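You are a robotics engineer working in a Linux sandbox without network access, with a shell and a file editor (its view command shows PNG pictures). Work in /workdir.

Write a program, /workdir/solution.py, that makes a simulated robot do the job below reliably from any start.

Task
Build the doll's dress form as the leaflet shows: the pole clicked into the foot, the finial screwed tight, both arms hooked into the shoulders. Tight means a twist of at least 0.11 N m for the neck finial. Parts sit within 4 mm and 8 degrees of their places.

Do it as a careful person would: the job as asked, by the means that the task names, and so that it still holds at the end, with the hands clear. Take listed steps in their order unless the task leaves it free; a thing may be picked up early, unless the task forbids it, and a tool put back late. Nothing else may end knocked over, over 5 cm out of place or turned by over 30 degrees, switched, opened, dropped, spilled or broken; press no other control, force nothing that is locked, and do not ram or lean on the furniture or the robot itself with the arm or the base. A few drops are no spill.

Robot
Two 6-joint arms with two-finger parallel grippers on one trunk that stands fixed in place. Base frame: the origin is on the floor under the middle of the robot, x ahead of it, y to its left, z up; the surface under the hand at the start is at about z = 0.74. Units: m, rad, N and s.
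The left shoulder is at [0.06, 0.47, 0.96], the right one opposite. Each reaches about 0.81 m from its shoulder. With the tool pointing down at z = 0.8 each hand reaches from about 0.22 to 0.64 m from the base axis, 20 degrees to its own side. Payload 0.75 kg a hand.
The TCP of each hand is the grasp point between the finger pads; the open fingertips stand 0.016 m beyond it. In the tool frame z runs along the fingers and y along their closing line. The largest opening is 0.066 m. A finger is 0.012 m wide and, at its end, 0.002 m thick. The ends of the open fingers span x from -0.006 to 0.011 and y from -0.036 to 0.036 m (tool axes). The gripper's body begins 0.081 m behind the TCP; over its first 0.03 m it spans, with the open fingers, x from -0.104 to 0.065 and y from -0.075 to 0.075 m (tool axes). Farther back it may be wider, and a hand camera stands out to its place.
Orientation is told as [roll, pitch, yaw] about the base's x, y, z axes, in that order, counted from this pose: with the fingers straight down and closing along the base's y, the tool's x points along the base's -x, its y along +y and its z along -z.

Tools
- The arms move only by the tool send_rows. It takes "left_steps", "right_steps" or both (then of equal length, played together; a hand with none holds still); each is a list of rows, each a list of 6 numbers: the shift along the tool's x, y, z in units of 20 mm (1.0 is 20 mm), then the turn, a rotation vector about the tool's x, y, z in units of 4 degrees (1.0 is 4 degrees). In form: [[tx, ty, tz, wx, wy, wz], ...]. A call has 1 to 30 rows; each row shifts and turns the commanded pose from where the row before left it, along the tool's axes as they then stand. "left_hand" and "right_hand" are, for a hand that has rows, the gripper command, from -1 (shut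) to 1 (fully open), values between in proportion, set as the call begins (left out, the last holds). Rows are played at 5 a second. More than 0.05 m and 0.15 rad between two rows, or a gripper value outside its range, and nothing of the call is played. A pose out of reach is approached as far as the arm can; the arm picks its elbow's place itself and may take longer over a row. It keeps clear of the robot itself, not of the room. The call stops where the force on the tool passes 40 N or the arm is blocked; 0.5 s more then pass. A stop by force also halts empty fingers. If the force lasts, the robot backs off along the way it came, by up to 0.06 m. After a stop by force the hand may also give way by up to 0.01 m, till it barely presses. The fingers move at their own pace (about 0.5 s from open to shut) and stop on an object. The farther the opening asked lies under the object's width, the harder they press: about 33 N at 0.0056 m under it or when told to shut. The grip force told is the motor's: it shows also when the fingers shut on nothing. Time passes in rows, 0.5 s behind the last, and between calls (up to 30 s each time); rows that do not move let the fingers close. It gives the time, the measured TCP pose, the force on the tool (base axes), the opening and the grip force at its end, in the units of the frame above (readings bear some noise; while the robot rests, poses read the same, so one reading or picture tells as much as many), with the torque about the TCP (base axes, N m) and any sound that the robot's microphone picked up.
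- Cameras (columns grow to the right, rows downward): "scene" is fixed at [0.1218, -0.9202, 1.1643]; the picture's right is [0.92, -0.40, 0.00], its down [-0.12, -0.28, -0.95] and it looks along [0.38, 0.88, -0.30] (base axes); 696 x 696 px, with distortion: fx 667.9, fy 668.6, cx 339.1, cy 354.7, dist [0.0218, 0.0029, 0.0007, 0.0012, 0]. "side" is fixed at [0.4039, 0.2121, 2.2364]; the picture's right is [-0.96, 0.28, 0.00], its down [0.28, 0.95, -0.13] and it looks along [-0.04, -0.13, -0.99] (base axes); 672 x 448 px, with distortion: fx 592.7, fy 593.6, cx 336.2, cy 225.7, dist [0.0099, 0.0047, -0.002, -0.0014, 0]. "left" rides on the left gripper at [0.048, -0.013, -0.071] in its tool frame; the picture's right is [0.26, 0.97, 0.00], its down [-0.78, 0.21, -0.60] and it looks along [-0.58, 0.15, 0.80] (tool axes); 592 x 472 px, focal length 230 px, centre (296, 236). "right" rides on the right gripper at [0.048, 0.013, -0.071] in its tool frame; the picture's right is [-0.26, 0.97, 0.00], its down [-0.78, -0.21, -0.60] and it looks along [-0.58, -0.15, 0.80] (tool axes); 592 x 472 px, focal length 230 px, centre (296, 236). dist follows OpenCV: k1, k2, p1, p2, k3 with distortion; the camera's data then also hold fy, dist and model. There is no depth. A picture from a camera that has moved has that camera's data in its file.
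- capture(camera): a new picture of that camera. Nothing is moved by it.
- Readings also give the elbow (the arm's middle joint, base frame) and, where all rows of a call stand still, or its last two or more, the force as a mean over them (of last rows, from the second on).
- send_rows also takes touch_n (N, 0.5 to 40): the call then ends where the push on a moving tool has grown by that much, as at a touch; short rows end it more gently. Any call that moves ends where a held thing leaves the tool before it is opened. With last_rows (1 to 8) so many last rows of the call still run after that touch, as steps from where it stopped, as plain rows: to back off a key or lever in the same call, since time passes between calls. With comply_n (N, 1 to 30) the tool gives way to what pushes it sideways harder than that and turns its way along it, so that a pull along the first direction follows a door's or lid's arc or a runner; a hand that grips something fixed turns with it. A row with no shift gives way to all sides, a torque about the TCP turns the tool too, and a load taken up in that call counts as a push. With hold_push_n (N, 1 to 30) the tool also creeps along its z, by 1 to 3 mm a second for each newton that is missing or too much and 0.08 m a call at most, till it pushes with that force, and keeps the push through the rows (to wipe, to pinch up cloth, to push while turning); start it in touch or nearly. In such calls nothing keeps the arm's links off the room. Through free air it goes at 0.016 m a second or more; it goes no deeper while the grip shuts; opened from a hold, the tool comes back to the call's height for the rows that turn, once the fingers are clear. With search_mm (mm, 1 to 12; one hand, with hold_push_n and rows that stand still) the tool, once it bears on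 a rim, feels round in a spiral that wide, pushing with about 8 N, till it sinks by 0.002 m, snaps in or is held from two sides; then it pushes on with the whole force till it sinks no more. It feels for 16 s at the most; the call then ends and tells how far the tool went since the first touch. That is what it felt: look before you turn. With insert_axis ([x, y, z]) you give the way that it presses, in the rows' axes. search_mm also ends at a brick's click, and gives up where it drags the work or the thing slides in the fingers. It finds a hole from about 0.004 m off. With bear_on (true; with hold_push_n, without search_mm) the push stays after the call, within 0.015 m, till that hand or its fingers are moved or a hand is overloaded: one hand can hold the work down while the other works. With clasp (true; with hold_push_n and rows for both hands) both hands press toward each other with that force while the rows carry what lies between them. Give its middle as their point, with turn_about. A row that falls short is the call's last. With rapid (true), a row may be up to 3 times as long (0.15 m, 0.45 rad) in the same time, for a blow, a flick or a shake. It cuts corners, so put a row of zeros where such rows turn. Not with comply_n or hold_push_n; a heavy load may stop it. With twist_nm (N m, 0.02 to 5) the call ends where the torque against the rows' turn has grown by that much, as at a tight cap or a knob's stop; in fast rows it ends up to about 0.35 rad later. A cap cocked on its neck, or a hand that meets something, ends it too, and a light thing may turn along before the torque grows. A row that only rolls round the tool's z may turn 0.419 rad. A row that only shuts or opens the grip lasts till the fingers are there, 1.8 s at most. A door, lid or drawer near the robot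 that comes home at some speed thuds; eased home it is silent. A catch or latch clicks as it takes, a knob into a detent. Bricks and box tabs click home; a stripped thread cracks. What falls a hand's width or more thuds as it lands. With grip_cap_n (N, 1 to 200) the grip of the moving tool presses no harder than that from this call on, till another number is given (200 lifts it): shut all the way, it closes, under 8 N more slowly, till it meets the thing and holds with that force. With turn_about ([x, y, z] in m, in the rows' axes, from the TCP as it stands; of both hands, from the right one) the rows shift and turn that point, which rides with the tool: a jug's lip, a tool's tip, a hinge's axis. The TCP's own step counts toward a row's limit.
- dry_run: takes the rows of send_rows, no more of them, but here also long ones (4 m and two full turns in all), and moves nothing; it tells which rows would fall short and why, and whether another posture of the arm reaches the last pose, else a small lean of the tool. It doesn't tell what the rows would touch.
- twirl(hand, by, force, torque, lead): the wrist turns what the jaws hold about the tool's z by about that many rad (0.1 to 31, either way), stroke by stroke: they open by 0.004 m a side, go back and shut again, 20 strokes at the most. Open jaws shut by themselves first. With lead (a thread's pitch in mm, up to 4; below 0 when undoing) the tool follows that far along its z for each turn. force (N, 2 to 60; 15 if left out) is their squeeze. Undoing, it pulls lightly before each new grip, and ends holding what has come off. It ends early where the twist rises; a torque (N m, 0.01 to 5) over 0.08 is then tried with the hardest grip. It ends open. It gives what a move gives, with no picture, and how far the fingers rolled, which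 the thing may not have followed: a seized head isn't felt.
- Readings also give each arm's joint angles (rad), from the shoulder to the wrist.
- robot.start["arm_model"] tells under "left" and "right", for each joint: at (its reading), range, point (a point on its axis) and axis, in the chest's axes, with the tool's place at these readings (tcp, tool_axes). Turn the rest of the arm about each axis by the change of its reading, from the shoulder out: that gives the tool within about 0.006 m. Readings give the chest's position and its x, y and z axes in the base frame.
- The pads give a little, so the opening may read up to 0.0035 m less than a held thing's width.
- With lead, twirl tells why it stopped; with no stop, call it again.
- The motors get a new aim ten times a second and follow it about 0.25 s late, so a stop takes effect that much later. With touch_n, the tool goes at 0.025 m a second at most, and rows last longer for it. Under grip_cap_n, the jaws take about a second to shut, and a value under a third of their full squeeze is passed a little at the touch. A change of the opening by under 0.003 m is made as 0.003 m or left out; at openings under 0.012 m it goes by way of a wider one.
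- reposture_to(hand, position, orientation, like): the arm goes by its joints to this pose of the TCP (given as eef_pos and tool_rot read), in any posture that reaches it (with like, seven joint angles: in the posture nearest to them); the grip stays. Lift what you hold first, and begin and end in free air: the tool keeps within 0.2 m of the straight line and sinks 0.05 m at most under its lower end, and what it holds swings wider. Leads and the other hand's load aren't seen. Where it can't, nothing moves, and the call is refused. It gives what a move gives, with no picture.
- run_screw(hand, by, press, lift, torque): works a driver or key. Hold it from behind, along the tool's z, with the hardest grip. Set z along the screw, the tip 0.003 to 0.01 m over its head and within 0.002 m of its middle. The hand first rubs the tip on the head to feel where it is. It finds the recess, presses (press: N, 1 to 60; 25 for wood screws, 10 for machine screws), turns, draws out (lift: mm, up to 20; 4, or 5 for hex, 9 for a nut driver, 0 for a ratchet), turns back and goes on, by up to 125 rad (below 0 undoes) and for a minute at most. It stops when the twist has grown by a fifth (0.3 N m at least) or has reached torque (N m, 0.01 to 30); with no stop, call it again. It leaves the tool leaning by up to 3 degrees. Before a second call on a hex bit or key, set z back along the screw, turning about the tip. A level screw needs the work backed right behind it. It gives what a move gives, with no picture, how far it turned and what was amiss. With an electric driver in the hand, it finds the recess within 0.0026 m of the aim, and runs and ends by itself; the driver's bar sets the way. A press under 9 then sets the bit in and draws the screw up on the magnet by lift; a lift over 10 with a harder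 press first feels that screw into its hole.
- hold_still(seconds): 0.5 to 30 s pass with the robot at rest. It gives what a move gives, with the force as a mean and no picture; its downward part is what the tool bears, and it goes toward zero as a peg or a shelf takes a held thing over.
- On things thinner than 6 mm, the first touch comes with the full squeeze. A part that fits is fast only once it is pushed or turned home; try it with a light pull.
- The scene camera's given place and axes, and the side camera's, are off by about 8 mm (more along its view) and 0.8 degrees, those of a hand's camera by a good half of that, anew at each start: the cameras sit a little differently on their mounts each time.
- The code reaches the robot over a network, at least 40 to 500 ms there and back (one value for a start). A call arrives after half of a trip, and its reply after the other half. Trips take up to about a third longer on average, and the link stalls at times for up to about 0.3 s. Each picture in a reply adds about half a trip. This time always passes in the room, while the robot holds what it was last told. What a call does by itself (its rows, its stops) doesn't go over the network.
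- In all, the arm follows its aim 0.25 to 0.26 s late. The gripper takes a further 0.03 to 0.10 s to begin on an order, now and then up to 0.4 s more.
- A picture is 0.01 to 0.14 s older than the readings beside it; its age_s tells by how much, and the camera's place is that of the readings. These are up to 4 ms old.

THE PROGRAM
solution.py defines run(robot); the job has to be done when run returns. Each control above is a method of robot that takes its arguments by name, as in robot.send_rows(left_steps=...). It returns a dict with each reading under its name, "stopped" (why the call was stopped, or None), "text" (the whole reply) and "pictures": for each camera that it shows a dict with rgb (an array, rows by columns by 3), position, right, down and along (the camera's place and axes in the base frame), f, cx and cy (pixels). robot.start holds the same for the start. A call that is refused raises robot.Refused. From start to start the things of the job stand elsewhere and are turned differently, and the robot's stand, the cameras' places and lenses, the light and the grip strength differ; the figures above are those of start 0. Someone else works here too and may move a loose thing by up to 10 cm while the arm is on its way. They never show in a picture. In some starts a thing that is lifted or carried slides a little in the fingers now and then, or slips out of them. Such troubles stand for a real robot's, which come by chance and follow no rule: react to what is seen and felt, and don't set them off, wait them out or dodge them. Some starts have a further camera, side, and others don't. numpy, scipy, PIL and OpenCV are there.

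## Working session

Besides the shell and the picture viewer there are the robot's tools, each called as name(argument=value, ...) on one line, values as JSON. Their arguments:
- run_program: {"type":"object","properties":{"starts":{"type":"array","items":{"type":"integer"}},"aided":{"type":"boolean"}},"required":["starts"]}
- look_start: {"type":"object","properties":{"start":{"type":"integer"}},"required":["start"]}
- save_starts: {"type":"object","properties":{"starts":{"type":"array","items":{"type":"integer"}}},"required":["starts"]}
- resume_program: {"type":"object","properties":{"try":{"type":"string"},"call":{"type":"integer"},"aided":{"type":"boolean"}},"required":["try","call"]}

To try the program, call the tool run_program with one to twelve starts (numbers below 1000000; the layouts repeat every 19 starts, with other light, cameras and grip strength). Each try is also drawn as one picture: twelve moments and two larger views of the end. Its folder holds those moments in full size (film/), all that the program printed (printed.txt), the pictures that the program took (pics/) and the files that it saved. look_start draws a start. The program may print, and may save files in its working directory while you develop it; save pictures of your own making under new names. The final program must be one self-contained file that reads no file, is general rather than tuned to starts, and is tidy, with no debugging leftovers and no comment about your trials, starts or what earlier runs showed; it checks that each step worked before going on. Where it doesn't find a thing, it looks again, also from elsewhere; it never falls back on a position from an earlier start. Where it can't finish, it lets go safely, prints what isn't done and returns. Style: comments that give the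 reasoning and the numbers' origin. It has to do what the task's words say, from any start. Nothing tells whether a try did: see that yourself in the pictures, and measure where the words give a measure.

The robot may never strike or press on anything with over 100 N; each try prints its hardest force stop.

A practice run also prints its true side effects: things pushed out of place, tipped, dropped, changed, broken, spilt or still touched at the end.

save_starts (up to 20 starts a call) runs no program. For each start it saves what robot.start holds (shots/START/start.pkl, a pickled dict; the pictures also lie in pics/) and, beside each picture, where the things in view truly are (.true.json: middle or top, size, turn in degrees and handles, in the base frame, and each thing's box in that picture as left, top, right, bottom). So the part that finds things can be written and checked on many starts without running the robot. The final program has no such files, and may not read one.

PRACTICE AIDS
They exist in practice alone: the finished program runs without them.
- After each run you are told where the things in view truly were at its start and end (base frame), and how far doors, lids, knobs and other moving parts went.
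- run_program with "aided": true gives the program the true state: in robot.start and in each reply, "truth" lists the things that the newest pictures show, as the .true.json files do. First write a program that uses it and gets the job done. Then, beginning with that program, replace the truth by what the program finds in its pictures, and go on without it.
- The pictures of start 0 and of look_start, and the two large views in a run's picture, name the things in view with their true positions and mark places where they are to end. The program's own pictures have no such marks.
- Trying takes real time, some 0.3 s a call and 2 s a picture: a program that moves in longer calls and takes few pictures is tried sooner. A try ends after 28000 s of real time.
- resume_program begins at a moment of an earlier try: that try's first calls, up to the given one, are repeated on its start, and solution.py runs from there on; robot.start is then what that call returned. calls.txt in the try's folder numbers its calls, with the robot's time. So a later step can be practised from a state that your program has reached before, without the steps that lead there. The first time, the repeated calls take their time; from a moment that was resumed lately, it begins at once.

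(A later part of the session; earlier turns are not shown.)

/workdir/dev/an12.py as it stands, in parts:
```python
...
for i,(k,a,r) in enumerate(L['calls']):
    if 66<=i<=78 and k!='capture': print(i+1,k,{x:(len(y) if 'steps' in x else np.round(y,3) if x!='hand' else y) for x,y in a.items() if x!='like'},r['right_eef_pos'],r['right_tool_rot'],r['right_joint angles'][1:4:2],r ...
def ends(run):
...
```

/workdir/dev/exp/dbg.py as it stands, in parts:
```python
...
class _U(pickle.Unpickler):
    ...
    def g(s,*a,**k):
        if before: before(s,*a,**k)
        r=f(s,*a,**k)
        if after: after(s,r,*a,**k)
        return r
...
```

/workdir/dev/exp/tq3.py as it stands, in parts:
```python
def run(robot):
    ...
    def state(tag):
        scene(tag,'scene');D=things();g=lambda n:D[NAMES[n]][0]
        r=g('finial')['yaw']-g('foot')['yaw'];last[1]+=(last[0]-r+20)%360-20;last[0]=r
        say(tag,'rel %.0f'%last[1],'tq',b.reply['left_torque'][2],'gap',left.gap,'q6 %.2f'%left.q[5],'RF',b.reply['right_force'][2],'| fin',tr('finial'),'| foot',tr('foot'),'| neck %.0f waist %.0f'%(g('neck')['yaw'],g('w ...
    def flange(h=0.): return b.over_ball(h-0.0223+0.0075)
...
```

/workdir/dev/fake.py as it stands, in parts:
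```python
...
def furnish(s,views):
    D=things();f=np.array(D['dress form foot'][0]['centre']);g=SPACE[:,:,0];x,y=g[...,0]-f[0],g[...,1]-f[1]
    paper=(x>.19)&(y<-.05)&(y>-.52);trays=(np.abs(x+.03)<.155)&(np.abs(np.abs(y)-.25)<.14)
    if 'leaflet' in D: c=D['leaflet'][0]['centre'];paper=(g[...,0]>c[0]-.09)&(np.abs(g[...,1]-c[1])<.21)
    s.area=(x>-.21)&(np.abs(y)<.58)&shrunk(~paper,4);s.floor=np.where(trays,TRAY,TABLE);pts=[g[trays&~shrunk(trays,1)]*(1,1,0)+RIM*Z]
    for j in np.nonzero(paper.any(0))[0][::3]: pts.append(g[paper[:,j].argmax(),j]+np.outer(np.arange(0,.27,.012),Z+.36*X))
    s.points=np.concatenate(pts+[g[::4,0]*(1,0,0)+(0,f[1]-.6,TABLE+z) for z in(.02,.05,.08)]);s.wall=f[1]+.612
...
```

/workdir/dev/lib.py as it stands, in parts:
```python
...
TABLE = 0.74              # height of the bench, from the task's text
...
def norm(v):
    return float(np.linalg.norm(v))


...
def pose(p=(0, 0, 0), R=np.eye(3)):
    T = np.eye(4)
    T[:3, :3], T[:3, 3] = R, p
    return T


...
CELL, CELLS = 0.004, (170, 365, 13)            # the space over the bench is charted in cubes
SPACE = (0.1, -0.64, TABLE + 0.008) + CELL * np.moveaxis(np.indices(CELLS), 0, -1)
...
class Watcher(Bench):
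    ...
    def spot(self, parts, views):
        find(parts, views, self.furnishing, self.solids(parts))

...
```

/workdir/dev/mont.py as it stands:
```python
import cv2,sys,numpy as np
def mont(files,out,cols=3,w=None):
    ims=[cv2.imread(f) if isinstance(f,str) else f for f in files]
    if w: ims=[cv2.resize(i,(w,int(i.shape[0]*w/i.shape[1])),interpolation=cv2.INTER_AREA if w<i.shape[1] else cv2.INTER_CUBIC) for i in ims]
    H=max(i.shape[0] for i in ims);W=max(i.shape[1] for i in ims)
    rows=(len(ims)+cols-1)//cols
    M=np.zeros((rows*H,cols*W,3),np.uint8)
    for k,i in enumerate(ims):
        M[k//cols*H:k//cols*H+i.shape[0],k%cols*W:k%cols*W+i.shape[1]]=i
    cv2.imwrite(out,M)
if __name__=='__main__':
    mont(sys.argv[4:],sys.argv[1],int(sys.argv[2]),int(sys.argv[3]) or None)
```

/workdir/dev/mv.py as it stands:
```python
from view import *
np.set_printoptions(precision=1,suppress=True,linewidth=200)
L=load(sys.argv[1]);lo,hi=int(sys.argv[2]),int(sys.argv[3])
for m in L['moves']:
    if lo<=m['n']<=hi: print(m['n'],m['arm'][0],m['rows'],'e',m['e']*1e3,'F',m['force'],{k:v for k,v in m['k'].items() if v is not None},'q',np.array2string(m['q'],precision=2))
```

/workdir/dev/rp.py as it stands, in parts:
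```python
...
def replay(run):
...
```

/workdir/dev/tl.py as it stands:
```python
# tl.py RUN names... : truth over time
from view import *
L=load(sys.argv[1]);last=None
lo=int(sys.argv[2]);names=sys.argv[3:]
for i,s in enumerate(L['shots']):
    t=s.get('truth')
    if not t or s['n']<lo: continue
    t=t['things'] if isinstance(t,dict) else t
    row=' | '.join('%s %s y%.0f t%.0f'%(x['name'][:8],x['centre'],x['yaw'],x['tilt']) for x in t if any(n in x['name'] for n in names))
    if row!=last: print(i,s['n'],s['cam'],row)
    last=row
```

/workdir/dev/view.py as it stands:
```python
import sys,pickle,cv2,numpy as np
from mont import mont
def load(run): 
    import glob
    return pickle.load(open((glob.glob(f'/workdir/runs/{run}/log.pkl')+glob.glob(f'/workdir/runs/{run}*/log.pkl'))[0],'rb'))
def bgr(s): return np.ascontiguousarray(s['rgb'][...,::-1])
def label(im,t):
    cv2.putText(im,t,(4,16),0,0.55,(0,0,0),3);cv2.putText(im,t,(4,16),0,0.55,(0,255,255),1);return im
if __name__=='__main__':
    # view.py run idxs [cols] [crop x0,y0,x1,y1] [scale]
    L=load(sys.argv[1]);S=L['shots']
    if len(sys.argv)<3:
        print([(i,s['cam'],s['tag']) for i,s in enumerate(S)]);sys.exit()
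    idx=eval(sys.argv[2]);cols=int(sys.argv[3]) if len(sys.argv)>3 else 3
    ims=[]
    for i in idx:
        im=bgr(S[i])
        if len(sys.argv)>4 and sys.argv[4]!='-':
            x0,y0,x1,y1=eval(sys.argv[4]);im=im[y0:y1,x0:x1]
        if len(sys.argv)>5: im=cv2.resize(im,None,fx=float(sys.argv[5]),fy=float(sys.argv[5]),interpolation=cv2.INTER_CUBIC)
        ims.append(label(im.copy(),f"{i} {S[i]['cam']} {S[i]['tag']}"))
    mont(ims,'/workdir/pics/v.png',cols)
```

```bash
cd /workdir/dev; python3 mv.py 034_start24 173 186; echo; python3 mv.py 034_start26 177 213; echo; python3 mv.py 034_start29 89 110; python3 - <<'EOF'
from view import *
ims=[]
for r,lo,hi in(('034_start24',173,186),('034_start26',177,186),('034_start29',89,100)):
    L=load(r);S=L['shots']
    ims+=[label(bgr(s),'%s %d'%(r,s['n'])) for s in S if lo<=s['n']<=hi][:1]
mont(ims,'/workdir/pics/v.png',3)
EOF
grep -n -A22 "thread_shoulder" /workdir/runs/034_start21/dbg.txt | cut -c1-200; python3 tl.py 034_start21 200 "padded" "neck"
```

```text
174 l 19 e [-3.5  1.1 -0.3 -1.7  5.7  0.3] F [ 7.6 -1.5 -3.4] {'gap': np.float64(0.0528)} q [ 0.16  0.11  2.36 -0.    0.68  0.39]
176 l 2 e [-3.7  1.7  0.2 -0.3  7.4 -2.6] F [-0.3  0.8  0.4] {'gap': np.float64(0.0528)} q [ 0.16  0.19  2.37 -0.    0.59  0.35]
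177 l 1 e [-1.8 -0.2 -0.5  2.3  3.5  1.1] F [-4.1  1.7 -1.3] {} q [ 0.16  0.19  2.37 -0.01  0.59  0.37]
178 l 1 e [ 1.3 -0.9  0.6 -3.1 -1.6 -3.5] F [-0.1 -0.3 -4.2] {} q [ 0.16  0.19  2.36 -0.    0.59  0.36]
179 l 1 e [ 0.4 -0.6  0.6 -1.2  0.4 -3. ] F [ 3.2 -1.4 -2.5] {} q [ 0.16  0.19  2.36 -0.    0.59  0.36]
180 l 3 e [  0.5  -0.3   8.5  -3.1  -8.3 -10.5] F [-16.    1.1  30.6] {'free': False} q [ 0.16  0.28  2.38 -0.    0.48  0.35]
181 l 2 e [-1.6 -0.4 -0.   0.1  2.6 -0.3] F [ 2.6  0.5 -4.6] {'gap': np.float64(0.0498)} q [ 0.16  0.19  2.37 -0.01  0.58  0.36]
182 l 1 e [-1.3 -0.6 -0.5  0.5  3.1 -1.4] F [ 4.6 -1.6 -2.4] {} q [ 0.16  0.19  2.37 -0.01  0.59  0.36]
183 l 1 e [-0.9  0.  -0.1  0.2  1.9 -0.7] F [ 2.3 -2.  -2.9] {} q [ 0.16  0.19  2.37 -0.01  0.59  0.36]
186 l 3 e [ -0.7   0.6   9.   -2.2  -8.5 -17.6] F [-5.4  0.5  3.4] {'free': False} q [ 0.16  0.27  2.38 -0.01  0.48  0.34]

178 l 10 e [ 0.1  0.5 -1.4 -2.7  4.6  8.3] F [ 6.8 -2.4 -2.8] {'gap': np.float64(0.0528)} q [ 0.37  0.06  2.42  0.14  0.82 -2.69]
180 l 2 e [-0.6 -0.9  0.1 -4.8 -3.8 -1.9] F [-3.3  2.   1.6] {'gap': np.float64(0.0528)} q [ 0.38  0.14  2.44  0.15  0.72 -2.7 ]
181 l 1 e [ 1.4 -0.6  0.7 -2.6 -1.1  0.2] F [ 4.9 -0.1 -0.5] {} q [ 0.37  0.14  2.43  0.15  0.73 -2.7 ]
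182 l 1 e [ 0.8 -0.3 -0.1  5.8 -3.2  0.6] F [-3.6  1.4  0.9] {} q [ 0.38  0.14  2.43  0.14  0.72 -2.68]
183 l 3 e [-0.4 -0.1  3.4 -2.  -0.3 13.2] F [-6.   3.3 22.7] {'free': False} q [ 0.37  0.25  2.44  0.17  0.6  -2.71]
189 l 4 e [-0.5  1.5 -1.   4.1  3.8  2.1] F [ 4.  -1.4 -4.8] {} q [ 0.36  0.1   2.39  0.13  0.81 -2.68]
191 l 25 e [-0.4  0.4  1.3  0.5 -4.8 -3.9] F [ 1.5 -1.8 -2.9] {} q [ 0.57 -0.26  2.14 -0.01  0.99  0.27]
192 r 11 e [-0.6 -1.  -0.3 -1.3 -2.6  0.7] F [ 4.8  2.4 -0.2] {} q [ 0.59 -0.26  2.14 -0.04  0.97  0.22]
193 l 14 e [ 0.5  0.3  2.6 -7.  -5.6  2.6] F [ 4.4 -1.5 -1.2] {'gap': 0.066} q [ 0.53 -0.32  2.42  1.14  0.56 -1.4 ]
195 r 12 e [ 0.5 -0.5  0.8  2.3 -3.  -3.2] F [ 0.8 -1.  -0.9] {'gap': 0.066} q [ 0.86 -0.1   2.23  1.03  0.3  -1.19]
197 r 12 e [ 0.8 -0.8 -0.6 -2.5 -2.  -5.1] F [ 2.7  0.9 -3.5] {} q [ 0.58 -0.25  2.13 -0.05  0.97  0.23]
198 l 8 e [ 1.   1.9  0.7 -1.1  2.  -0.6] F [ 9.5 -1.9 -2.3] {'gap': 0.066} q [-0.03 -0.51  2.59  0.32  0.95 -1.13]
200 l 10 e [-0.2  0.4  0.3  3.2 -0.8 -0.6] F [-1.7  1.4 -3.6] {'gap': 0.066} q [ 0.39 -0.24  2.31  0.03  1.15  0.06]
202 l 10 e [ 0.5 -0.   1.  -1.1 -1.2 -1.3] F [ 5.  -3.1 -0.1] {'gap': 0.066} q [ 0.8  -0.62  2.65 -0.23  0.97  1.21]
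205 l 34 e [-1.9  0.7  0.6 -2.8  3.4 -0.3] F [-3.3  2.2  2.7] {'gap': np.float64(0.0528)} q [ 0.37  0.07  2.43  0.14  0.81 -2.68]
207 l 2 e [-1.  -0.3  0.2  4.  -0.9  2.2] F [-3.3  2.3  1.1] {'gap': np.float64(0.0528)} q [ 0.38  0.14  2.44  0.14  0.72 -2.69]
208 l 1 e [ 1.  -0.7  0.  -3.2 -1.9  0.8] F [ 2.7 -0.6 -0.2] {} q [ 0.38  0.15  2.43  0.15  0.72 -2.7 ]
209 l 1 e [ 0.4 -0.   0.1 -2.2 -0.5  1.4] F [ 3.3 -2.5 -1.8] {} q [ 0.38  0.15  2.43  0.15  0.72 -2.7 ]
210 l 3 e [-1.   0.7  4.4  4.3  0.1  7. ] F [-6.4  2.4 20.4] {'free': False} q [ 0.38  0.25  2.44  0.16  0.6  -2.71]
211 l 2 e [-0.2  1.  -0.7  1.9 -0.  -1.7] F [-1.   0.  -5.6] {'gap': np.float64(0.0498)} q [ 0.38  0.15  2.44  0.14  0.71 -2.7 ]
212 l 1 e [-0.5 -0.  -0.   2.2 -1.3 -2.6] F [ 2.9  0.6 -2.2] {} q [ 0.38  0.15  2.44  0.14  0.71 -2.7 ]
213 l 3 e [-0.1 -0.1  4.8 -1.8 -2.2  4.4] F [-5.1  0.5 21.1] {'free': False} q [ 0.38  0.25  2.44  0.16  0.6  -2.72]

89 l 10 e [14.7  8.7 -2.3 12.7 -0.5 15.9] F [-1.7 -0.1 -1.3] {'gap': 0.066} q [ 0.71  0.02  2.38 -0.06  0.77  2.29]
91 l 2 e [12.9  9.6 -3.4 12.3  3.2 32.1] F [ 3.1 -2.5  1.9] {'gap': 0.066} q [ 0.7   0.1   2.41 -0.06  0.66  2.3 ]
92 l 1 e [12.  10.  -1.9  6.3 -3.4 31.8] F [-3.8  4.1  3.3] {} q [ 0.7   0.11  2.41 -0.06  0.65  2.3 ]
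93 l 1 e [ 9.4 11.8 -6.2 19.1 13.2 28.6] F [ 5.6 -5.5 -5.5] {} q [ 0.7   0.1   2.42 -0.06  0.66  2.29]
94 l 1 e [ 9.  12.3 -6.2 19.6 13.4 28.5] F [ 2.8 -3.4 -1.9] {} q [ 0.7   0.1   2.42 -0.06  0.66  2.29]
95 l 1 e [ 9.9 11.2 -6.4 13.1  9.3 29. ] F [ 4.9 -3.4 -2.8] {} q [ 0.7   0.1   2.42 -0.05  0.65  2.29]
96 l 1 e [ 9.2 12.1 -6.3 16.2 12.9 29.5] F [ 6.2 -6.  -2.8] {} q [ 0.7   0.1   2.42 -0.05  0.66  2.29]
99 l 3 e [ 9.2 14.1 23.6 14.7 17.5 33.7] F [ 8.6 -3.8 -3.6] {'free': False} q [ 0.69  0.11  2.42 -0.05  0.65  2.28]
100 l 1 e [-5.3  0.3  0.3 -0.3  9.1  9.8] F [ 5.7 -2.2 -4. ] {'gap': np.float64(0.059806289308176094)} q [ 0.77  0.06  2.44 -0.04  0.66  2.32]
101 l 1 e [-2.7 -0.4 -0.7 -1.6  8.1  7.7] F [ 1.3 -4.1 -4.2] {} q [ 0.76  0.06  2.43 -0.04  0.67  2.31]
102 l 1 e [-1.7  0.3 -0.2  1.5  3.1  0.6] F [ 1.2 -1.2 -3.8] {} q [ 0.76  0.06  2.43 -0.05  0.67  2.31]
103 l 1 e [-0.5  0.1 -0.4 -1.1  0.1 -0.1] F [ 4.3 -4.3 -3.7] {} q [ 0.76  0.06  2.43 -0.05  0.66  2.31]
104 l 3 e [-1.1  0.6  1.6 -1.8 -3.9 -2.2] F [-1.6  1.   3.4] {'free': False} q [ 0.76  0.18  2.45 -0.05  0.53  2.31]
105 l 1 e [-0.7 -0.2  1.3 -1.8 -0.6  1.3] F [-4.6  4.8  0.3] {} q [ 0.76  0.19  2.45 -0.05  0.52  2.31]
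106 l 1 e [-0.2  0.   1.1 -2.3 -1.2  3.3] F [-4.9  3.5 -1.1] {} q [ 0.76  0.19  2.45 -0.05  0.52  2.31]
107 l 1 e [-0.  -0.6  1.5 -4.7 -1.6 -8.3] F [-5.   4.   3.1] {} q [ 0.76  0.19  2.45 -0.04  0.52  2.3 ]
108 l 1 e [ 0.3  0.2  0.1  1.  -0.4  2.9] F [-4.9  5.8 -1.3] {} q [ 0.76  0.2   2.44 -0.05  0.52  2.32]
110 l 4 e [-1.   0.7 -0.4  4.9  4.9  5.1] F [-0.5  0.1 -7.2] {} q [ 0.76 -0.    2.4  -0.05  0.76  2.32]
89:[283 566] CK thread_shoulder
90-[283 566] done [0.347, 0.055, 0.96] y-90 t0 | foot [0.348, 0.055, 0.754] y-89 t0 [345.1  55.  739.4] r[ 0.  0. 90.]
91-[283 566] == thread neck
92-[283 566] plan right w 0.34 tilt 25 az 25 45 drop 0
93-[294 589] picked gap 34.8 from 42
94-[301 606] compare [ 2.1  0.1 44.8] r[0.4 0.1 0.4] sup [92. 91. 92. 96. 92. 75.] F [ 1.9  1.5 -2.4]
95-[303 611] trim True [-0.3  0.1 42.4] r[0.1 0.  0. ]
96-[306 616] leave [1.4 0.8 8.2] r[ 1.  -0.1 -0.5] F [1.2 2.9 7.4]
97-[310 620] seated neck True 0.83 [-0.1 -0.6  0.1 -1.1  4.1  4.9]
98-[310 620] CK thread_neck
99-[310 620] done [0.347, 0.054, 0.982] y2 t0 | foot [0.347, 0.055, 0.754] y-89 t0 [342.9  54.6 739.7] r[ 0.  0. 90.]
100-[310 620] == cap finial
101-[310 620] plan right w 0.41 tilt 40 az -15 15 drop 0
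102-[317 635] picked gap 30.4 from 52
103-[324 653] compare [ 1.8 -0.4 13.2] r[-0.1 -0.2  1.4] sup [64. 68. 69. 71. 69. 78.] F [ 1.  -0.2 -4.4]
104-[327 659] trim True [-0.3  0.4  8.5] r[0.  0.1 0.2]
105-[328 661] leave [ 0.  -0.6  0.6] r[-0.2 -0.3  0.3] F [ -3.8 -12.7  -4.2]
106-[332 664] seated finial True 0.63 [ 0.4 -0.1  0.1  3.1 -0.1  2.4]
107-[332 664] CK cap_finial
108-[332 664] done [0.347, 0.055, 1.016] y-63 t0 | foot [0.347, 0.055, 0.754] y-89 t0 [342.6  54.5 739.2] r[ 0.  0. 90.]
109-[332 664] == tighten finial
110-[346 703] roll 1.35 True q6 1.36 tq 0.08 gap 0.0191
111-[347 705] roll 1.35 True q6 0.01 tq 0.05 gap 0.0191
37 200 right neck blo [0.643, -0.331, 0.752] y-19 t0 | padded a [0.415, -0.222, 0.753] y-90 t88 | padded a [0.415, -0.307, 0.753] y-90 t88 | neck fin [0.55, -0.2, 0.761] y-90 t0
59 298 right neck blo [0.349, 0.055, 1.043] y1 t4 | padded a [0.415, -0.222, 0.753] y-90 t88 | padded a [0.415, -0.307, 0.753] y-90 t88 | neck fin [0.55, -0.2, 0.761] y-90 t0
60 300 right neck blo [0.349, 0.055, 1.027] y1 t0 | padded a [0.415, -0.222, 0.753] y-90 t88 | padded a [0.415, -0.307, 0.753] y-90 t88 | neck fin [0.55, -0.2, 0.761] y-90 t0
62 309 left neck blo [0.347, 0.054, 0.982] y2 t0 | padded a [0.415, -0.222, 0.753] y-90 t88 | padded a [0.415, -0.307, 0.753] y-90 t88 | neck fin [0.55, -0.2, 0.761] y-90 t0
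65 321 right neck blo [0.347, 0.054, 0.982] y2 t0 | padded a [0.415, -0.222, 0.753] y-90 t88 | padded a [0.415, -0.307, 0.753] y-90 t88 | neck fin [0.349, 0.055, 1.048] y-61 t0
66 323 right neck blo [0.347, 0.054, 0.982] y2 t0 | padded a [0.415, -0.222, 0.753] y-90 t88 | padded a [0.415, -0.307, 0.753] y-90 t88 | neck fin [0.349, 0.055, 1.028] y-61 t0
67 324 left neck blo [0.347, 0.054, 0.982] y2 t0 | padded a [0.415, -0.222, 0.753] y-90 t88 | padded a [0.415, -0.307, 0.753] y-90 t88 | neck fin [0.349, 0.055, 1.029] y-61 t0
68 331 left neck blo [0.347, 0.054, 0.982] y1 t0 | padded a [0.415, -0.222, 0.753] y-90 t88 | padded a [0.415, -0.307, 0.753] y-90 t88 | neck fin [0.347, 0.055, 1.016] y-63 t0
71 428 left neck blo [0.348, 0.054, 0.981] y0 t0 | padded a [0.415, -0.222, 0.753] y-90 t88 | padded a [0.415, -0.307, 0.753] y-90 t88 | neck fin [0.347, 0.055, 1.009] y-146 t0
74 442 left neck blo [0.344, 0.054, 0.981] y-89 t0 | padded a [0.415, -0.222, 0.753] y-90 t88 | padded a [0.415, -0.307, 0.753] y-90 t88 | neck fin [0.344, 0.055, 1.009] y125 t0
76 454 right neck blo [0.344, 0.054, 0.981] y-89 t0 | padded a [0.415, -0.222, 0.753] y-90 t88 | padded a [0.415, 0.059, 0.941] y0 t0 | neck fin [0.344, 0.055, 1.009] y125 t0
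79 458 right neck blo [0.344, 0.054, 0.981] y-89 t0 | padded a [0.415, -0.222, 0.753] y-90 t88 | padded a [0.392, 0.056, 0.941] y1 t1 | neck fin [0.344, 0.055, 1.009] y125 t0
82 466 right neck blo [0.344, 0.054, 0.981] y-89 t0 | padded a [0.415, -0.222, 0.753] y-90 t88 | padded a [0.393, 0.055, 0.923] y2 t0 | neck fin [0.344, 0.055, 1.009] y125 t0
83 467 left neck blo [0.344, 0.054, 0.981] y-89 t0 | padded a [0.415, -0.222, 0.753] y-90 t88 | padded a [0.393, 0.056, 0.923] y2 t0 | neck fin [0.344, 0.055, 1.009] y125 t0
84 471 left neck blo [0.344, 0.054, 0.981] y-89 t0 | padded a [0.415, -0.222, 0.753] y-90 t88 | padded a [0.389, 0.055, 0.914] y0 t5 | neck fin [0.344, 0.055, 1.009] y125 t0
87 485 left neck blo [0.346, 0.055, 0.981] y90 t0 | padded a [0.415, -0.222, 0.753] y-90 t88 | padded a [0.301, 0.055, 0.914] y180 t5 | neck fin [0.346, 0.055, 1.009] y-50 t0
89 498 right neck blo [0.346, 0.055, 0.981] y90 t0 | padded a [0.416, 0.07, 0.942] y6 t30 | padded a [0.301, 0.055, 0.914] y180 t5 | neck fin [0.346, 0.055, 1.009] y-50 t0
92 502 right neck blo [0.346, 0.055, 0.981] y90 t0 | padded a [0.394, 0.055, 0.939] y1 t0 | padded a [0.301, 0.055, 0.914] y180 t5 | neck fin [0.346, 0.055, 1.009] y-50 t0
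95 514 right neck blo [0.346, 0.055, 0.981] y90 t0 | padded a [0.394, 0.055, 0.919] y0 t1 | padded a [0.301, 0.055, 0.914] y180 t5 | neck fin [0.346, 0.055, 1.009] y-50 t0
97 519 left neck blo [0.346, 0.055, 0.981] y90 t0 | padded a [0.39, 0.055, 0.914] y0 t5 | padded a [0.301, 0.055, 0.914] y180 t5 | neck fin [0.346, 0.055, 1.009] y-50 t0
```

View /workdir/pics/v.png

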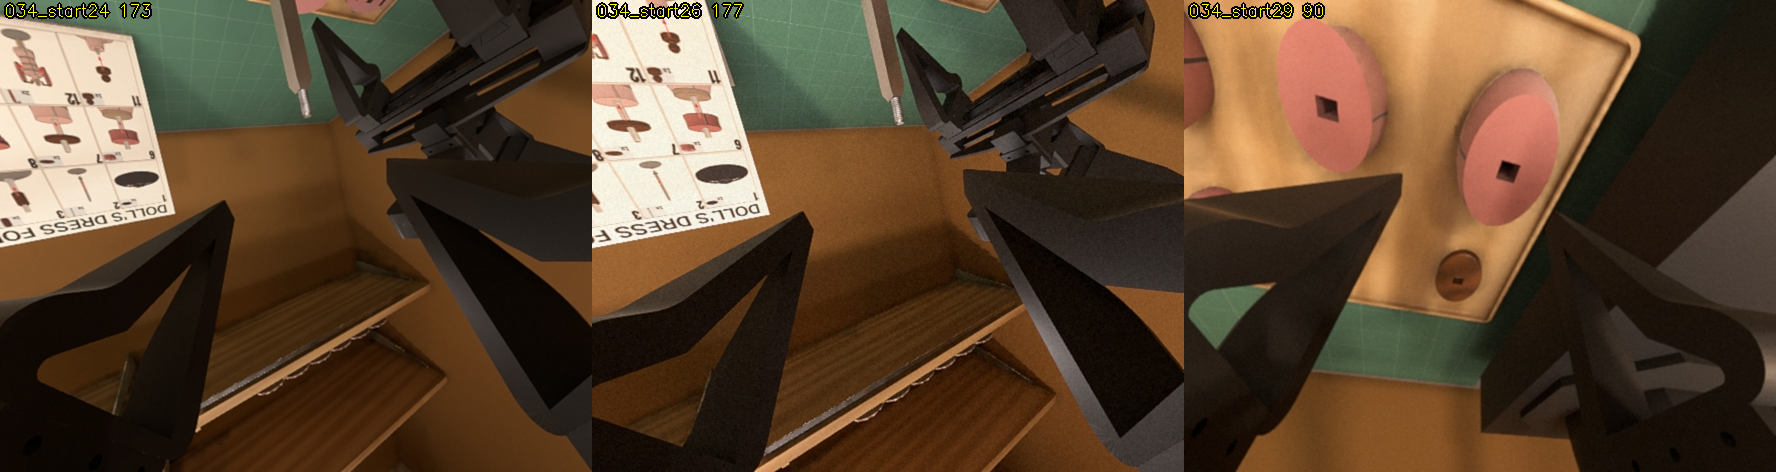

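```bash
cd /workdir/dev; python3 mv.py 034_start29 55 91 | cut -c1-150; python3 - <<'EOF'
from view import *
L=load('034_start29')
for n in range(84,92):
    k,a,r=L['calls'][n-1];print(n,k,[x for x in a],repr(r['text'][:160]))
t=L['start']['truth'];t=t['things'] if isinstance(t,dict) else t
print([x for x in t if 'tray' in x['name']])
EOF
python3 mv.py 034_start21 486 503 | cut -c1-150; grep -A12 "== hook second" /workdir/runs/034_start21/dbg.txt | cut -c1-200
```

```text
59 r 25 e [ 0.4  0.   1.2 -0.7 -3.9  1.4] F [7.5 5.  3.2] {} q [ 0.59 -0.26  2.14 -0.05  1.    0.14]
60 l 7 e [13.2  8.9 -0.2  4.  -3.5 26. ] F [ 5.3 14.2  7.3] {'free': False} q [ 1.3   0.72  1.87 -1.52  1.02  2.5 ]
61 l 4 e [ 23.9  15.8  -0.4   9.  -13.8  32.6] F [-1.9 17.1 14.2] {'free': False} q [ 1.31  0.73  1.86 -1.52  1.03  2.5 ]
62 l 1 e [11.5  3.2 -2.  -0.1 -4.8 -9.1] F [-8.8 -4.8  3.4] {'free': False} q [ 1.27  0.72  1.89 -1.59  0.98  2.52]
64 l 4 e [ 21.7  17.7 -13.3  28.3   2.   30.6] F [ 7.3 -0.5 -7. ] {} q [ 1.31  0.64  1.98 -1.5   1.04  2.5 ]
66 r 20 e [ 0.6  0.2  0.9  3.6 -2.4 -0.9] F [6.5 2.5 0. ] {'gap': np.float64(0.0484)} q [ 0.18  0.74  1.55  1.09  1.33 -2.29]
68 r 2 e [ 1.4  0.7  1.1  4.  -7.6  0.5] F [0.8 0.  0.5] {'gap': np.float64(0.0484)} q [ 0.18  0.79  1.54  1.1   1.3  -2.33]
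69 r 1 e [-0.  -0.2  0.1  1.1 -0.1  1.1] F [-1.5  0.  -1.3] {} q [ 0.18  0.79  1.54  1.1   1.3  -2.33]
70 r 3 e [ 0.9 -0.   0.5 -2.6 -1.6 -4.5] F [ 3.9 -0.3 -0.4] {'free': False} q [ 0.18  0.87  1.52  1.11  1.27 -2.38]
71 r 1 e [ 0.3 -0.3  1.2 -0.2 -4.7 -0.8] F [-2.5 -0.1  3. ] {} q [ 0.18  0.87  1.52  1.12  1.27 -2.39]
72 r 1 e [-0.2 -0.1  0.1 -0.7  3.6  1.5] F [-7.2 -0.8  2. ] {} q [ 0.18  0.88  1.52  1.11  1.28 -2.38]
74 r 4 e [ 0.  -0.  -2.2 -0.2  4.5  1.1] F [ 3.   1.8 -5.6] {} q [ 0.18  0.74  1.54  1.09  1.33 -2.29]
75 r 17 e [-0.8 -0.2  0.2 -3.  -4.  -0.7] F [-5.7 -7.7 -3.6] {} q [ 0.98  0.43  1.26  0.85  0.68 -1.08]
76 l 14 e [14.4  8.2 -5.  10.2  0.8  9.8] F [-2.4  3.9 -4.5] {'gap': 0.066} q [ 1.14 -0.32  2.25 -1.16  0.52  1.34]
78 r 3 e [-0.4  0.2  1.2  0.2  2.3 -1.8] F [-3.8 -2.6 -2.5] {} q [ 0.97  0.46  1.25  0.88  0.73 -1.15]
81 r 1 e [ 0.1 -0.1  1.   6.  -2.1 -0.2] F [ 4.4  7.6 -1.1] {} q [ 0.97  0.44  1.3   0.93  0.69 -1.2 ]
82 r 3 e [ 0.9 -0.5 -0.5 -0.6 -1.  -2.3] F [2.2 2.8 1.1] {'free': False} q [ 0.96  0.45  1.33  0.96  0.67 -1.25]
83 r 4 e [ 0.2 -0.4  0.2 -0.9  1.7  0.2] F [2.5 2.2 0.7] {'free': False} q [ 0.96  0.47  1.36  1.01  0.65 -1.31]
84 r 21 e [ 0.2 -0.9 -0.3 -1.4  1.   1.8] F [-3.5 -5.6  0.9] {'free': False} q [ 0.96  0.82  1.51  1.77  0.55 -2.2 ]
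86 r 4 e [-0.2 -0.7 -0.5 -2.8 -3.1  3. ] F [ 2.6  4.4 -5.2] {} q [ 0.89  0.65  1.72  1.78  0.61 -2.29]
89 l 10 e [14.7  8.7 -2.3 12.7 -0.5 15.9] F [-1.7 -0.1 -1.3] {'gap': 0.066} q [ 0.71  0.02  2.38 -0.06  0.77  2.29]
91 l 2 e [12.9  9.6 -3.4 12.3  3.2 32.1] F [ 3.1 -2.5  1.9] {'gap': 0.066} q [ 0.7   0.1   2.41 -0.06  0.66  2.3 ]
84 send_rows ['right_steps'] 'time_s: 169.0\nleft_eef_pos: [0.3065, 0.1518, 1.0645]\nleft_tool_rot: [0.107, -1.067, -0.712]\nleft_force: [-0.9, 0.2, -0.3]\nleft_torque: [0.06, 0.06, 0.08]\nleft_f'
85 send_rows ['right_steps', 'grip_cap_n', 'right_hand'] 'time_s: 170.2\nleft_eef_pos: [0.3065, 0.1518, 1.0646]\nleft_tool_rot: [0.107, -1.067, -0.712]\nleft_force: [-0.6, 0.7, -0.4]\nleft_mean force: [-1.14, 0.5, -0.22]\nl'
86 send_rows ['right_steps'] 'time_s: 172.1\nleft_eef_pos: [0.3066, 0.1518, 1.0647]\nleft_tool_rot: [0.107, -1.067, -0.712]\nleft_force: [-1.3, 0.5, 0.5]\nleft_torque: [0.05, 0.01, 0.08]\nleft_fi'
87 capture ['camera'] 'taken'
88 capture ['camera'] 'taken'
89 send_rows ['left_steps', 'left_hand'] 'time_s: 180.0\nleft_eef_pos: [0.2672, 0.3048, 0.8391]\nleft_tool_rot: [-0.01, -0.049, 1.541]\nleft_force: [-1.7, -0.1, -1.3]\nleft_torque: [-0.26, -0.3, -0.07]\nleft'
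90 capture ['camera'] 'taken'
91 send_rows ['left_steps', 'left_hand'] 'time_s: 181.7\nleft_eef_pos: [0.2645, 0.3063, 0.8122]\nleft_tool_rot: [-0.005, -0.045, 1.546]\nleft_force: [3.1, -2.5, 1.9]\nleft_torque: [0.16, 0.12, -0.01]\nleft_f'
[{'name': 'form block tray', 'centre': [0.35, 0.36, 0.746], 'size': [0.28, 0.31, 0.012], 'yaw': -90.0, 'tilt': 0, 'foot_top_z': [0.74, 0.752]}, {'name': 'form fittings tray', 'centre': [0.35, -0.14, 0.748], 'size': [0.28, 0.31, 0.017], 'yaw': -90.0, 'tilt': 0, 'foot_top_z': [0.74, 0.757]}]
487 r 22 e [ 0.9 -1.1 -0.4 -5.2 -0.  -0.9] F [ 1.3 -0.1  0.5] {'gap': 0.0414} q [ 0.64  0.54  1.62 -0.07  1.17 -2.44]
489 r 2 e [-0.   1.2 -0.3  2.  -2.7 -6.3] F [4.9 1.5 1.4] {'gap': 0.0414} q [ 0.64  0.57  1.66 -0.05  1.08 -2.45]
490 r 1 e [ 0.1  0.4 -0.4 -0.4 -3.7 -0.8] F [ 5.4  4.7 -2.5] {} q [ 0.64  0.57  1.66 -0.06  1.08 -2.45]
491 r 3 e [-1.1 -1.3 -0.7 -1.4  2.4 -0.3] F [1.  0.1 0.8] {'free': False} q [ 0.63  0.64  1.67 -0.06  1.01 -2.45]
492 r 1 e [ 0.6 -0.5 -0.1  1.7 -5.   1.3] F [-6.1 -3.6  1.9] {} q [ 0.63  0.65  1.67 -0.06  0.99 -2.45]
494 r 5 e [-1.7 -1.5 -1.1 -2.   3.6  0.8] F [-3.7 -2.5 -4.5] {} q [ 0.63  0.52  1.65 -0.05  1.14 -2.46]
496 r 30 e [-0.2  0.   0.5 -0.1 -2.4 -0.1] F [-1.6 -1.5  0.7] {} q [0.72 0.73 1.49 1.91 0.87 0.87]
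497 l 1 e [-1.3  1.4 -0.   3.7  2.6  1.8] F [-5.   3.9 -2.3] {'gap': 0.066} q [ 0.72  0.21  1.45  0.42  1.11 -0.77]
501 r 17 e [ 0.1  0.1 -0.2  2.   2.2 -0.1] F [-2.  -3.7  1.8] {} q [0.78 0.95 1.56 2.5  1.39 0.41]
[472 947] == hook second arm
[480 976] roll 3.25 True q6 -2.13 tq 0.69 gap 0.0568
[481 977] roll -0.10 True q6 -2.09 tq -0.23 gap 0.0568
[485 986] turned [343.3  54.8 738.3] r[ -0.    0.  179.5] [0.345, 0.055, 0.959] y0 t0 [0.346, 0.055, 0.754] y4 t0
[485 986] plan right w 0.23 tilt 80 az -128 89 drop 0
[494 1006] picked gap 19.1 from 41
[500 1020] compare [-21.6 -31.6  23.1] r[30.  -1.1  5.2] sup [61. 81. 79. 72. 84. 82.] F [-2.2 -2.4  0.6]
[505 1030] compare [ 0.   0.6 24.1] r[0.6 0.  0.8] sup [81. 81. 80. 77. 78. 68.] F [-0.5 -2.1  1.6]
[512 1042] trim True [ 0.3 -0.1 19.3] r[ 0.2 -0.1 -0.2]
[515 1044] compare [ 0.4 -0.3  4.7] r[-0.6 -0.2 -0. ] sup [87. 88. 88. 86. 90. 62.] F [-1.7  0.2  0.2]
[516 1046] leave [-1.   0.   0.1] r[-0.1  4.8  0. ] F [ 2.7  4.1 -2.2]
[520 1050] seated second arm True 0.71 [  0.2  -0.5   0.7 -10.8   5.2  -4.7]
[520 1050] CK hook_second
```

```bash
cd /workdir/dev; python3 - <<'EOF'
from view import *
L=load('034_start29')
for n in (60,61,62):
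    k,a,r=L['calls'][n-1];print(n,k,[l for l in r['text'].split('\n') if not l.startswith(('left_','right_','chest'))],[x for x in r if not x.startswith(('left_','right_'))])
import glob,collections,re
C=collections.Counter()
for r in sorted(glob.glob('/workdir/runs/03[234]_*')):
    L=load(r.split('/')[-1])
    for k,a,x in L['calls']:
        for l in x['text'].split('\n'):
            if not l.startswith(('left_','right_','chest','time_s')): C[re.sub(r'[\d.]+','N',l)[:200]]+=1
    big=[(m['n'],m['arm'][0],(m['e'][:3]*1e3).round().tolist()) for m in L['moves'] if m['k'].get('free',True) and np.linalg.norm(m['e'][:3])>.006]
    print(r[-11:],big[:8])
for k,v in C.items(): print(v,k)
L=load('034_start21');S=L['shots']
mont([label(bgr(s),'%d'%(s['n'])) for s in S if 486<=s['n']<=500][:3],'/workdir/pics/v.png',3)
for n in range(493,498):
    k,a,r=L['calls'][n-1];print(n,k,r['right_eef_pos'],r['right_tool_rot'],r['right_force'],r['right_finger_gap'],r.get('heard'),len(a.get('right_steps',[])))
EOF
```

```text
60 send_rows ['time_s: 125.0', "left hand out of reach, approached as far as the arm can: row 7 (row 7: the arm would meet the robot's body; short by 0.005 m and 0.0 rad)", "left joints allow a turn about the tool's z of: [2.443, -0.524]"] ['stopped', 'text', 'time_s', 'left hand out of reach, approached as far as the arm can', "left joints allow a turn about the tool's z of", 'chest position', 'chest axes', 'pictures']
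61 send_rows ['time_s: 126.0', "left hand out of reach, approached as far as the arm can: row 2 (row 2: the arm would meet the robot's body; short by 0.006 m and 0.0 rad)", "left joints allow a turn about the tool's z of: [1.571, -0.524]"] ['stopped', 'text', 'time_s', 'left hand out of reach, approached as far as the arm can', "left joints allow a turn about the tool's z of", 'chest position', 'chest axes', 'pictures']
62 send_rows ['time_s: 127.3', "left joints allow a turn about the tool's z of: [5.585, -0.524]"] ['stopped', 'text', 'time_s', "left joints allow a turn about the tool's z of", 'chest position', 'chest axes', 'pictures']
032_start11 []
032_start13 [(443, 'r', [5.0, 4.0, 22.0]), (445, 'r', [4.0, -4.0, 21.0]), (448, 'r', [-2.0, -2.0, 6.0]), (478, 'r', [-2.0, 3.0, 8.0]), (480, 'r', [-1.0, 4.0, 8.0]), (481, 'r', [-1.0, 4.0, 8.0]), (482, 'r', [0.0, 3.0, 8.0]), (483, 'r', [2.0, 4.0, 9.0])]
032_start14 [(663, 'r', [2.0, -1.0, -8.0]), (700, 'r', [4.0, -2.0, -8.0]), (725, 'r', [1.0, -2.0, -6.0])]
/032_start6 [(408, 'r', [4.0, 4.0, 21.0]), (410, 'r', [4.0, -0.0, 21.0]), (413, 'r', [-1.0, 1.0, 7.0]), (472, 'r', [-4.0, 4.0, 7.0]), (474, 'r', [-1.0, 5.0, 5.0]), (478, 'r', [0.0, 5.0, 7.0]), (479, 'r', [0.0, 5.0, 7.0]), (481, 'r', [-2.0, 4.0, 5.0])]
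033_start12 []
033_start16 []
033_start17 []
/033_start9 []
034_start18 [(68, 'l', [5.0, 5.0, -1.0])]
034_start19 [(77, 'l', [2.0, 1.0, 5.0])]
034_start20 [(263, 'r', [2.0, -2.0, 6.0])]
034_start21 [(518, 'r', [-3.0, 6.0, 18.0]), (523, 'r', [-8.0, 11.0, 22.0])]
034_start22 [(184, 'r', [0.0, -1.0, 6.0])]
034_start24 []
034_start26 []
034_start29 [(64, 'l', [22.0, 18.0, -13.0]), (76, 'l', [14.0, 8.0, -5.0]), (89, 'l', [15.0, 9.0, -2.0]), (91, 'l', [13.0, 10.0, -3.0]), (92, 'l', [12.0, 10.0, -2.0]), (93, 'l', [9.0, 12.0, -6.0]), (94, 'l', [9.0, 12.0, -6.0]), (95, 'l', [10.0, 11.0, -6.0])]
4208 left joints allow a turn about the tool's z of: [N, -N]
1605 taken
2156 right joints allow a turn about the tool's z of: [N, -N]
15 heard: snap
2 stopped in row N (left hand): the torque grew by the amount asked; the commanded pose is now the measured one
4 stopped in row N (left hand): the held thing left the tool; the commanded pose is now the measured one
4 left hand out of reach, approached as far as the arm can: row N (row N: the arm would meet the robot's body; short by N m and N rad)
481 stops so far: N, the hardest at N N
5 stopped in row N (left hand): the force on the tool passed its limit at N N (the readings are from after the stop); the commanded pose is now the measured one
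493 send_rows [0.4014, -0.2308, 0.7643] [0.138, -0.101, 3.112] [-2.7, -1.4, 1.3] 0.0191 None 2
494 send_rows [0.3991, -0.2322, 0.8232] [0.145, -0.108, 3.11] [-3.7, -2.5, -4.5] 0.0191 None 8
495 send_rows [0.3726, -0.0461, 0.8915] [1.026, 0.438, 0.038] [1.3, 1.5, 3.4] 0.0183 None 30
496 send_rows [0.4288, 0.0453, 0.9261] [0.014, 1.384, -1.585] [-1.6, -1.5, 0.7] 0.018 None 19
497 send_rows [0.4287, 0.0455, 0.9263] [0.016, 1.384, -1.583] [-2.2, -2.4, 0.6] 0.018 None 0
```

View /workdir/pics/v.png

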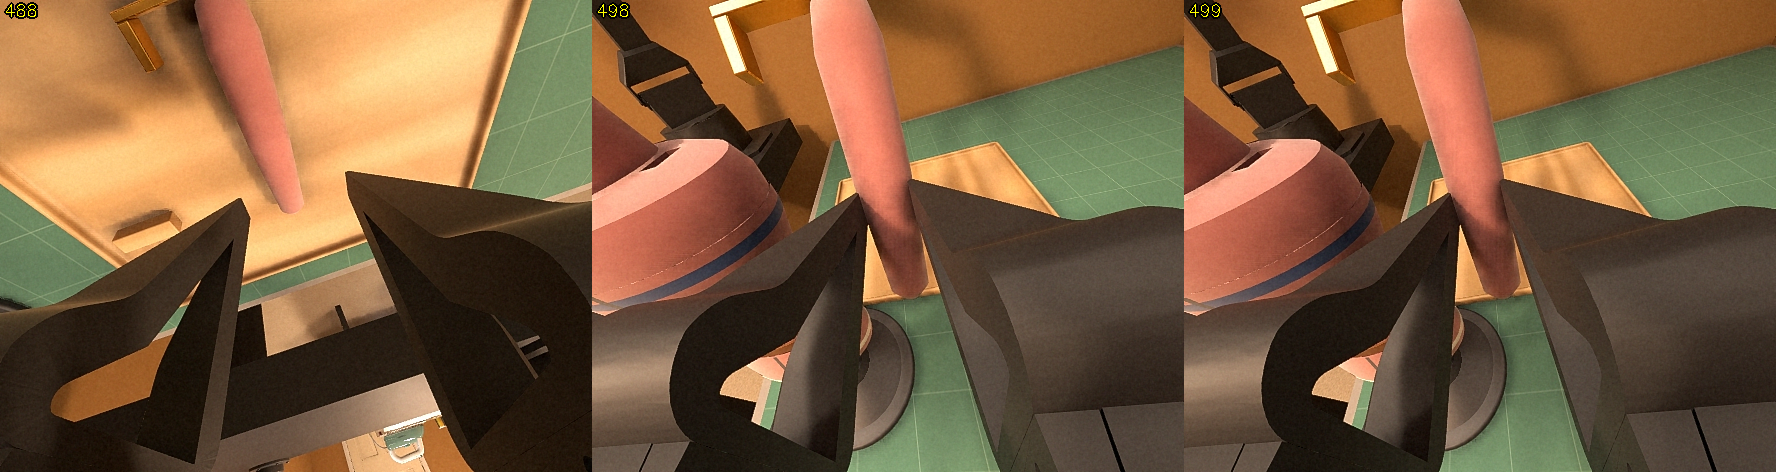

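```bash
cd /workdir/dev; cat > t15.py <<'EOF'
from rp import *
ims=[]
for run in sys.argv[1:]:
    b,V,D=replay(run);F=b.furnishing
    im=np.dstack([F.area*90,(F.floor>TABLE)*150,0*F.area]).astype(np.uint8);im=cv2.resize(im,None,fx=2,fy=2,interpolation=0)
    b.spot(b.parts,V);sh=np.array(D['dress form foot'][0]['centre'][:2])-b.foot.pose[:2,3]
    out=[]
    for n in('form block tray','form fittings tray'):
        c=np.array(D[n][0]['centre'][:2])-sh;g=SPACE[:,:,0,:2];m=(F.floor>TABLE)&(np.abs(g[...,1]-c[1])<.2)
        out.append([int(round(1e3*x)) for x in (c[0]-.155-g[m&(np.abs(g[...,1]-c[1])<.1)][:,0].min(),g[m][:,0].max()-c[0]-.155,c[1]-.14-g[m][:,1].min(),g[m][:,1].max()-c[1]-.14)])
        u=lambda p:tuple(int(x) for x in ((p-SPACE[0,0,0,:2])/CELL*2+1)[::-1])
        cv2.rectangle(im,u(c-(.155,.14)),u(c+(.155,.14)),(255,255,255))
    print(run,'overhang near/far/right/left',out,[(p.name,round(p.pose[2,3]*1e3,1)) for p in b.blocks if 'disc' in p.name and p.pose is not None],[p.name for p in b.parts if p.pose is None])
    ims.append(label(im,run))
mont(ims,'/workdir/pics/v.png',2)
EOF
python3 t15.py 034_start24 034_start26 034_start29 034_start18
```

```text
034_start24 overhang near/far/right/left [[-6, 8, -4, 4], [-6, 8, -4, 4]] [('lower disc', np.float64(744.9)), ('upper disc', np.float64(739.7))] []
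034_start26 overhang near/far/right/left [[-4, 6, -5, 5], [-4, 6, -5, 5]] [('lower disc', np.float64(744.9)), ('upper disc', np.float64(744.9))] []
034_start29 overhang near/far/right/left [[1, 5, -5, 5], [-3, 5, -5, 5]] [('lower disc', np.float64(743.9)), ('upper disc', np.float64(744.2))] []
034_start18 overhang near/far/right/left [[-3, 5, -4, 4], [-7, 9, -4, 4]] [('lower disc', np.float64(744.5)), ('upper disc', np.float64(744.9))] []
```

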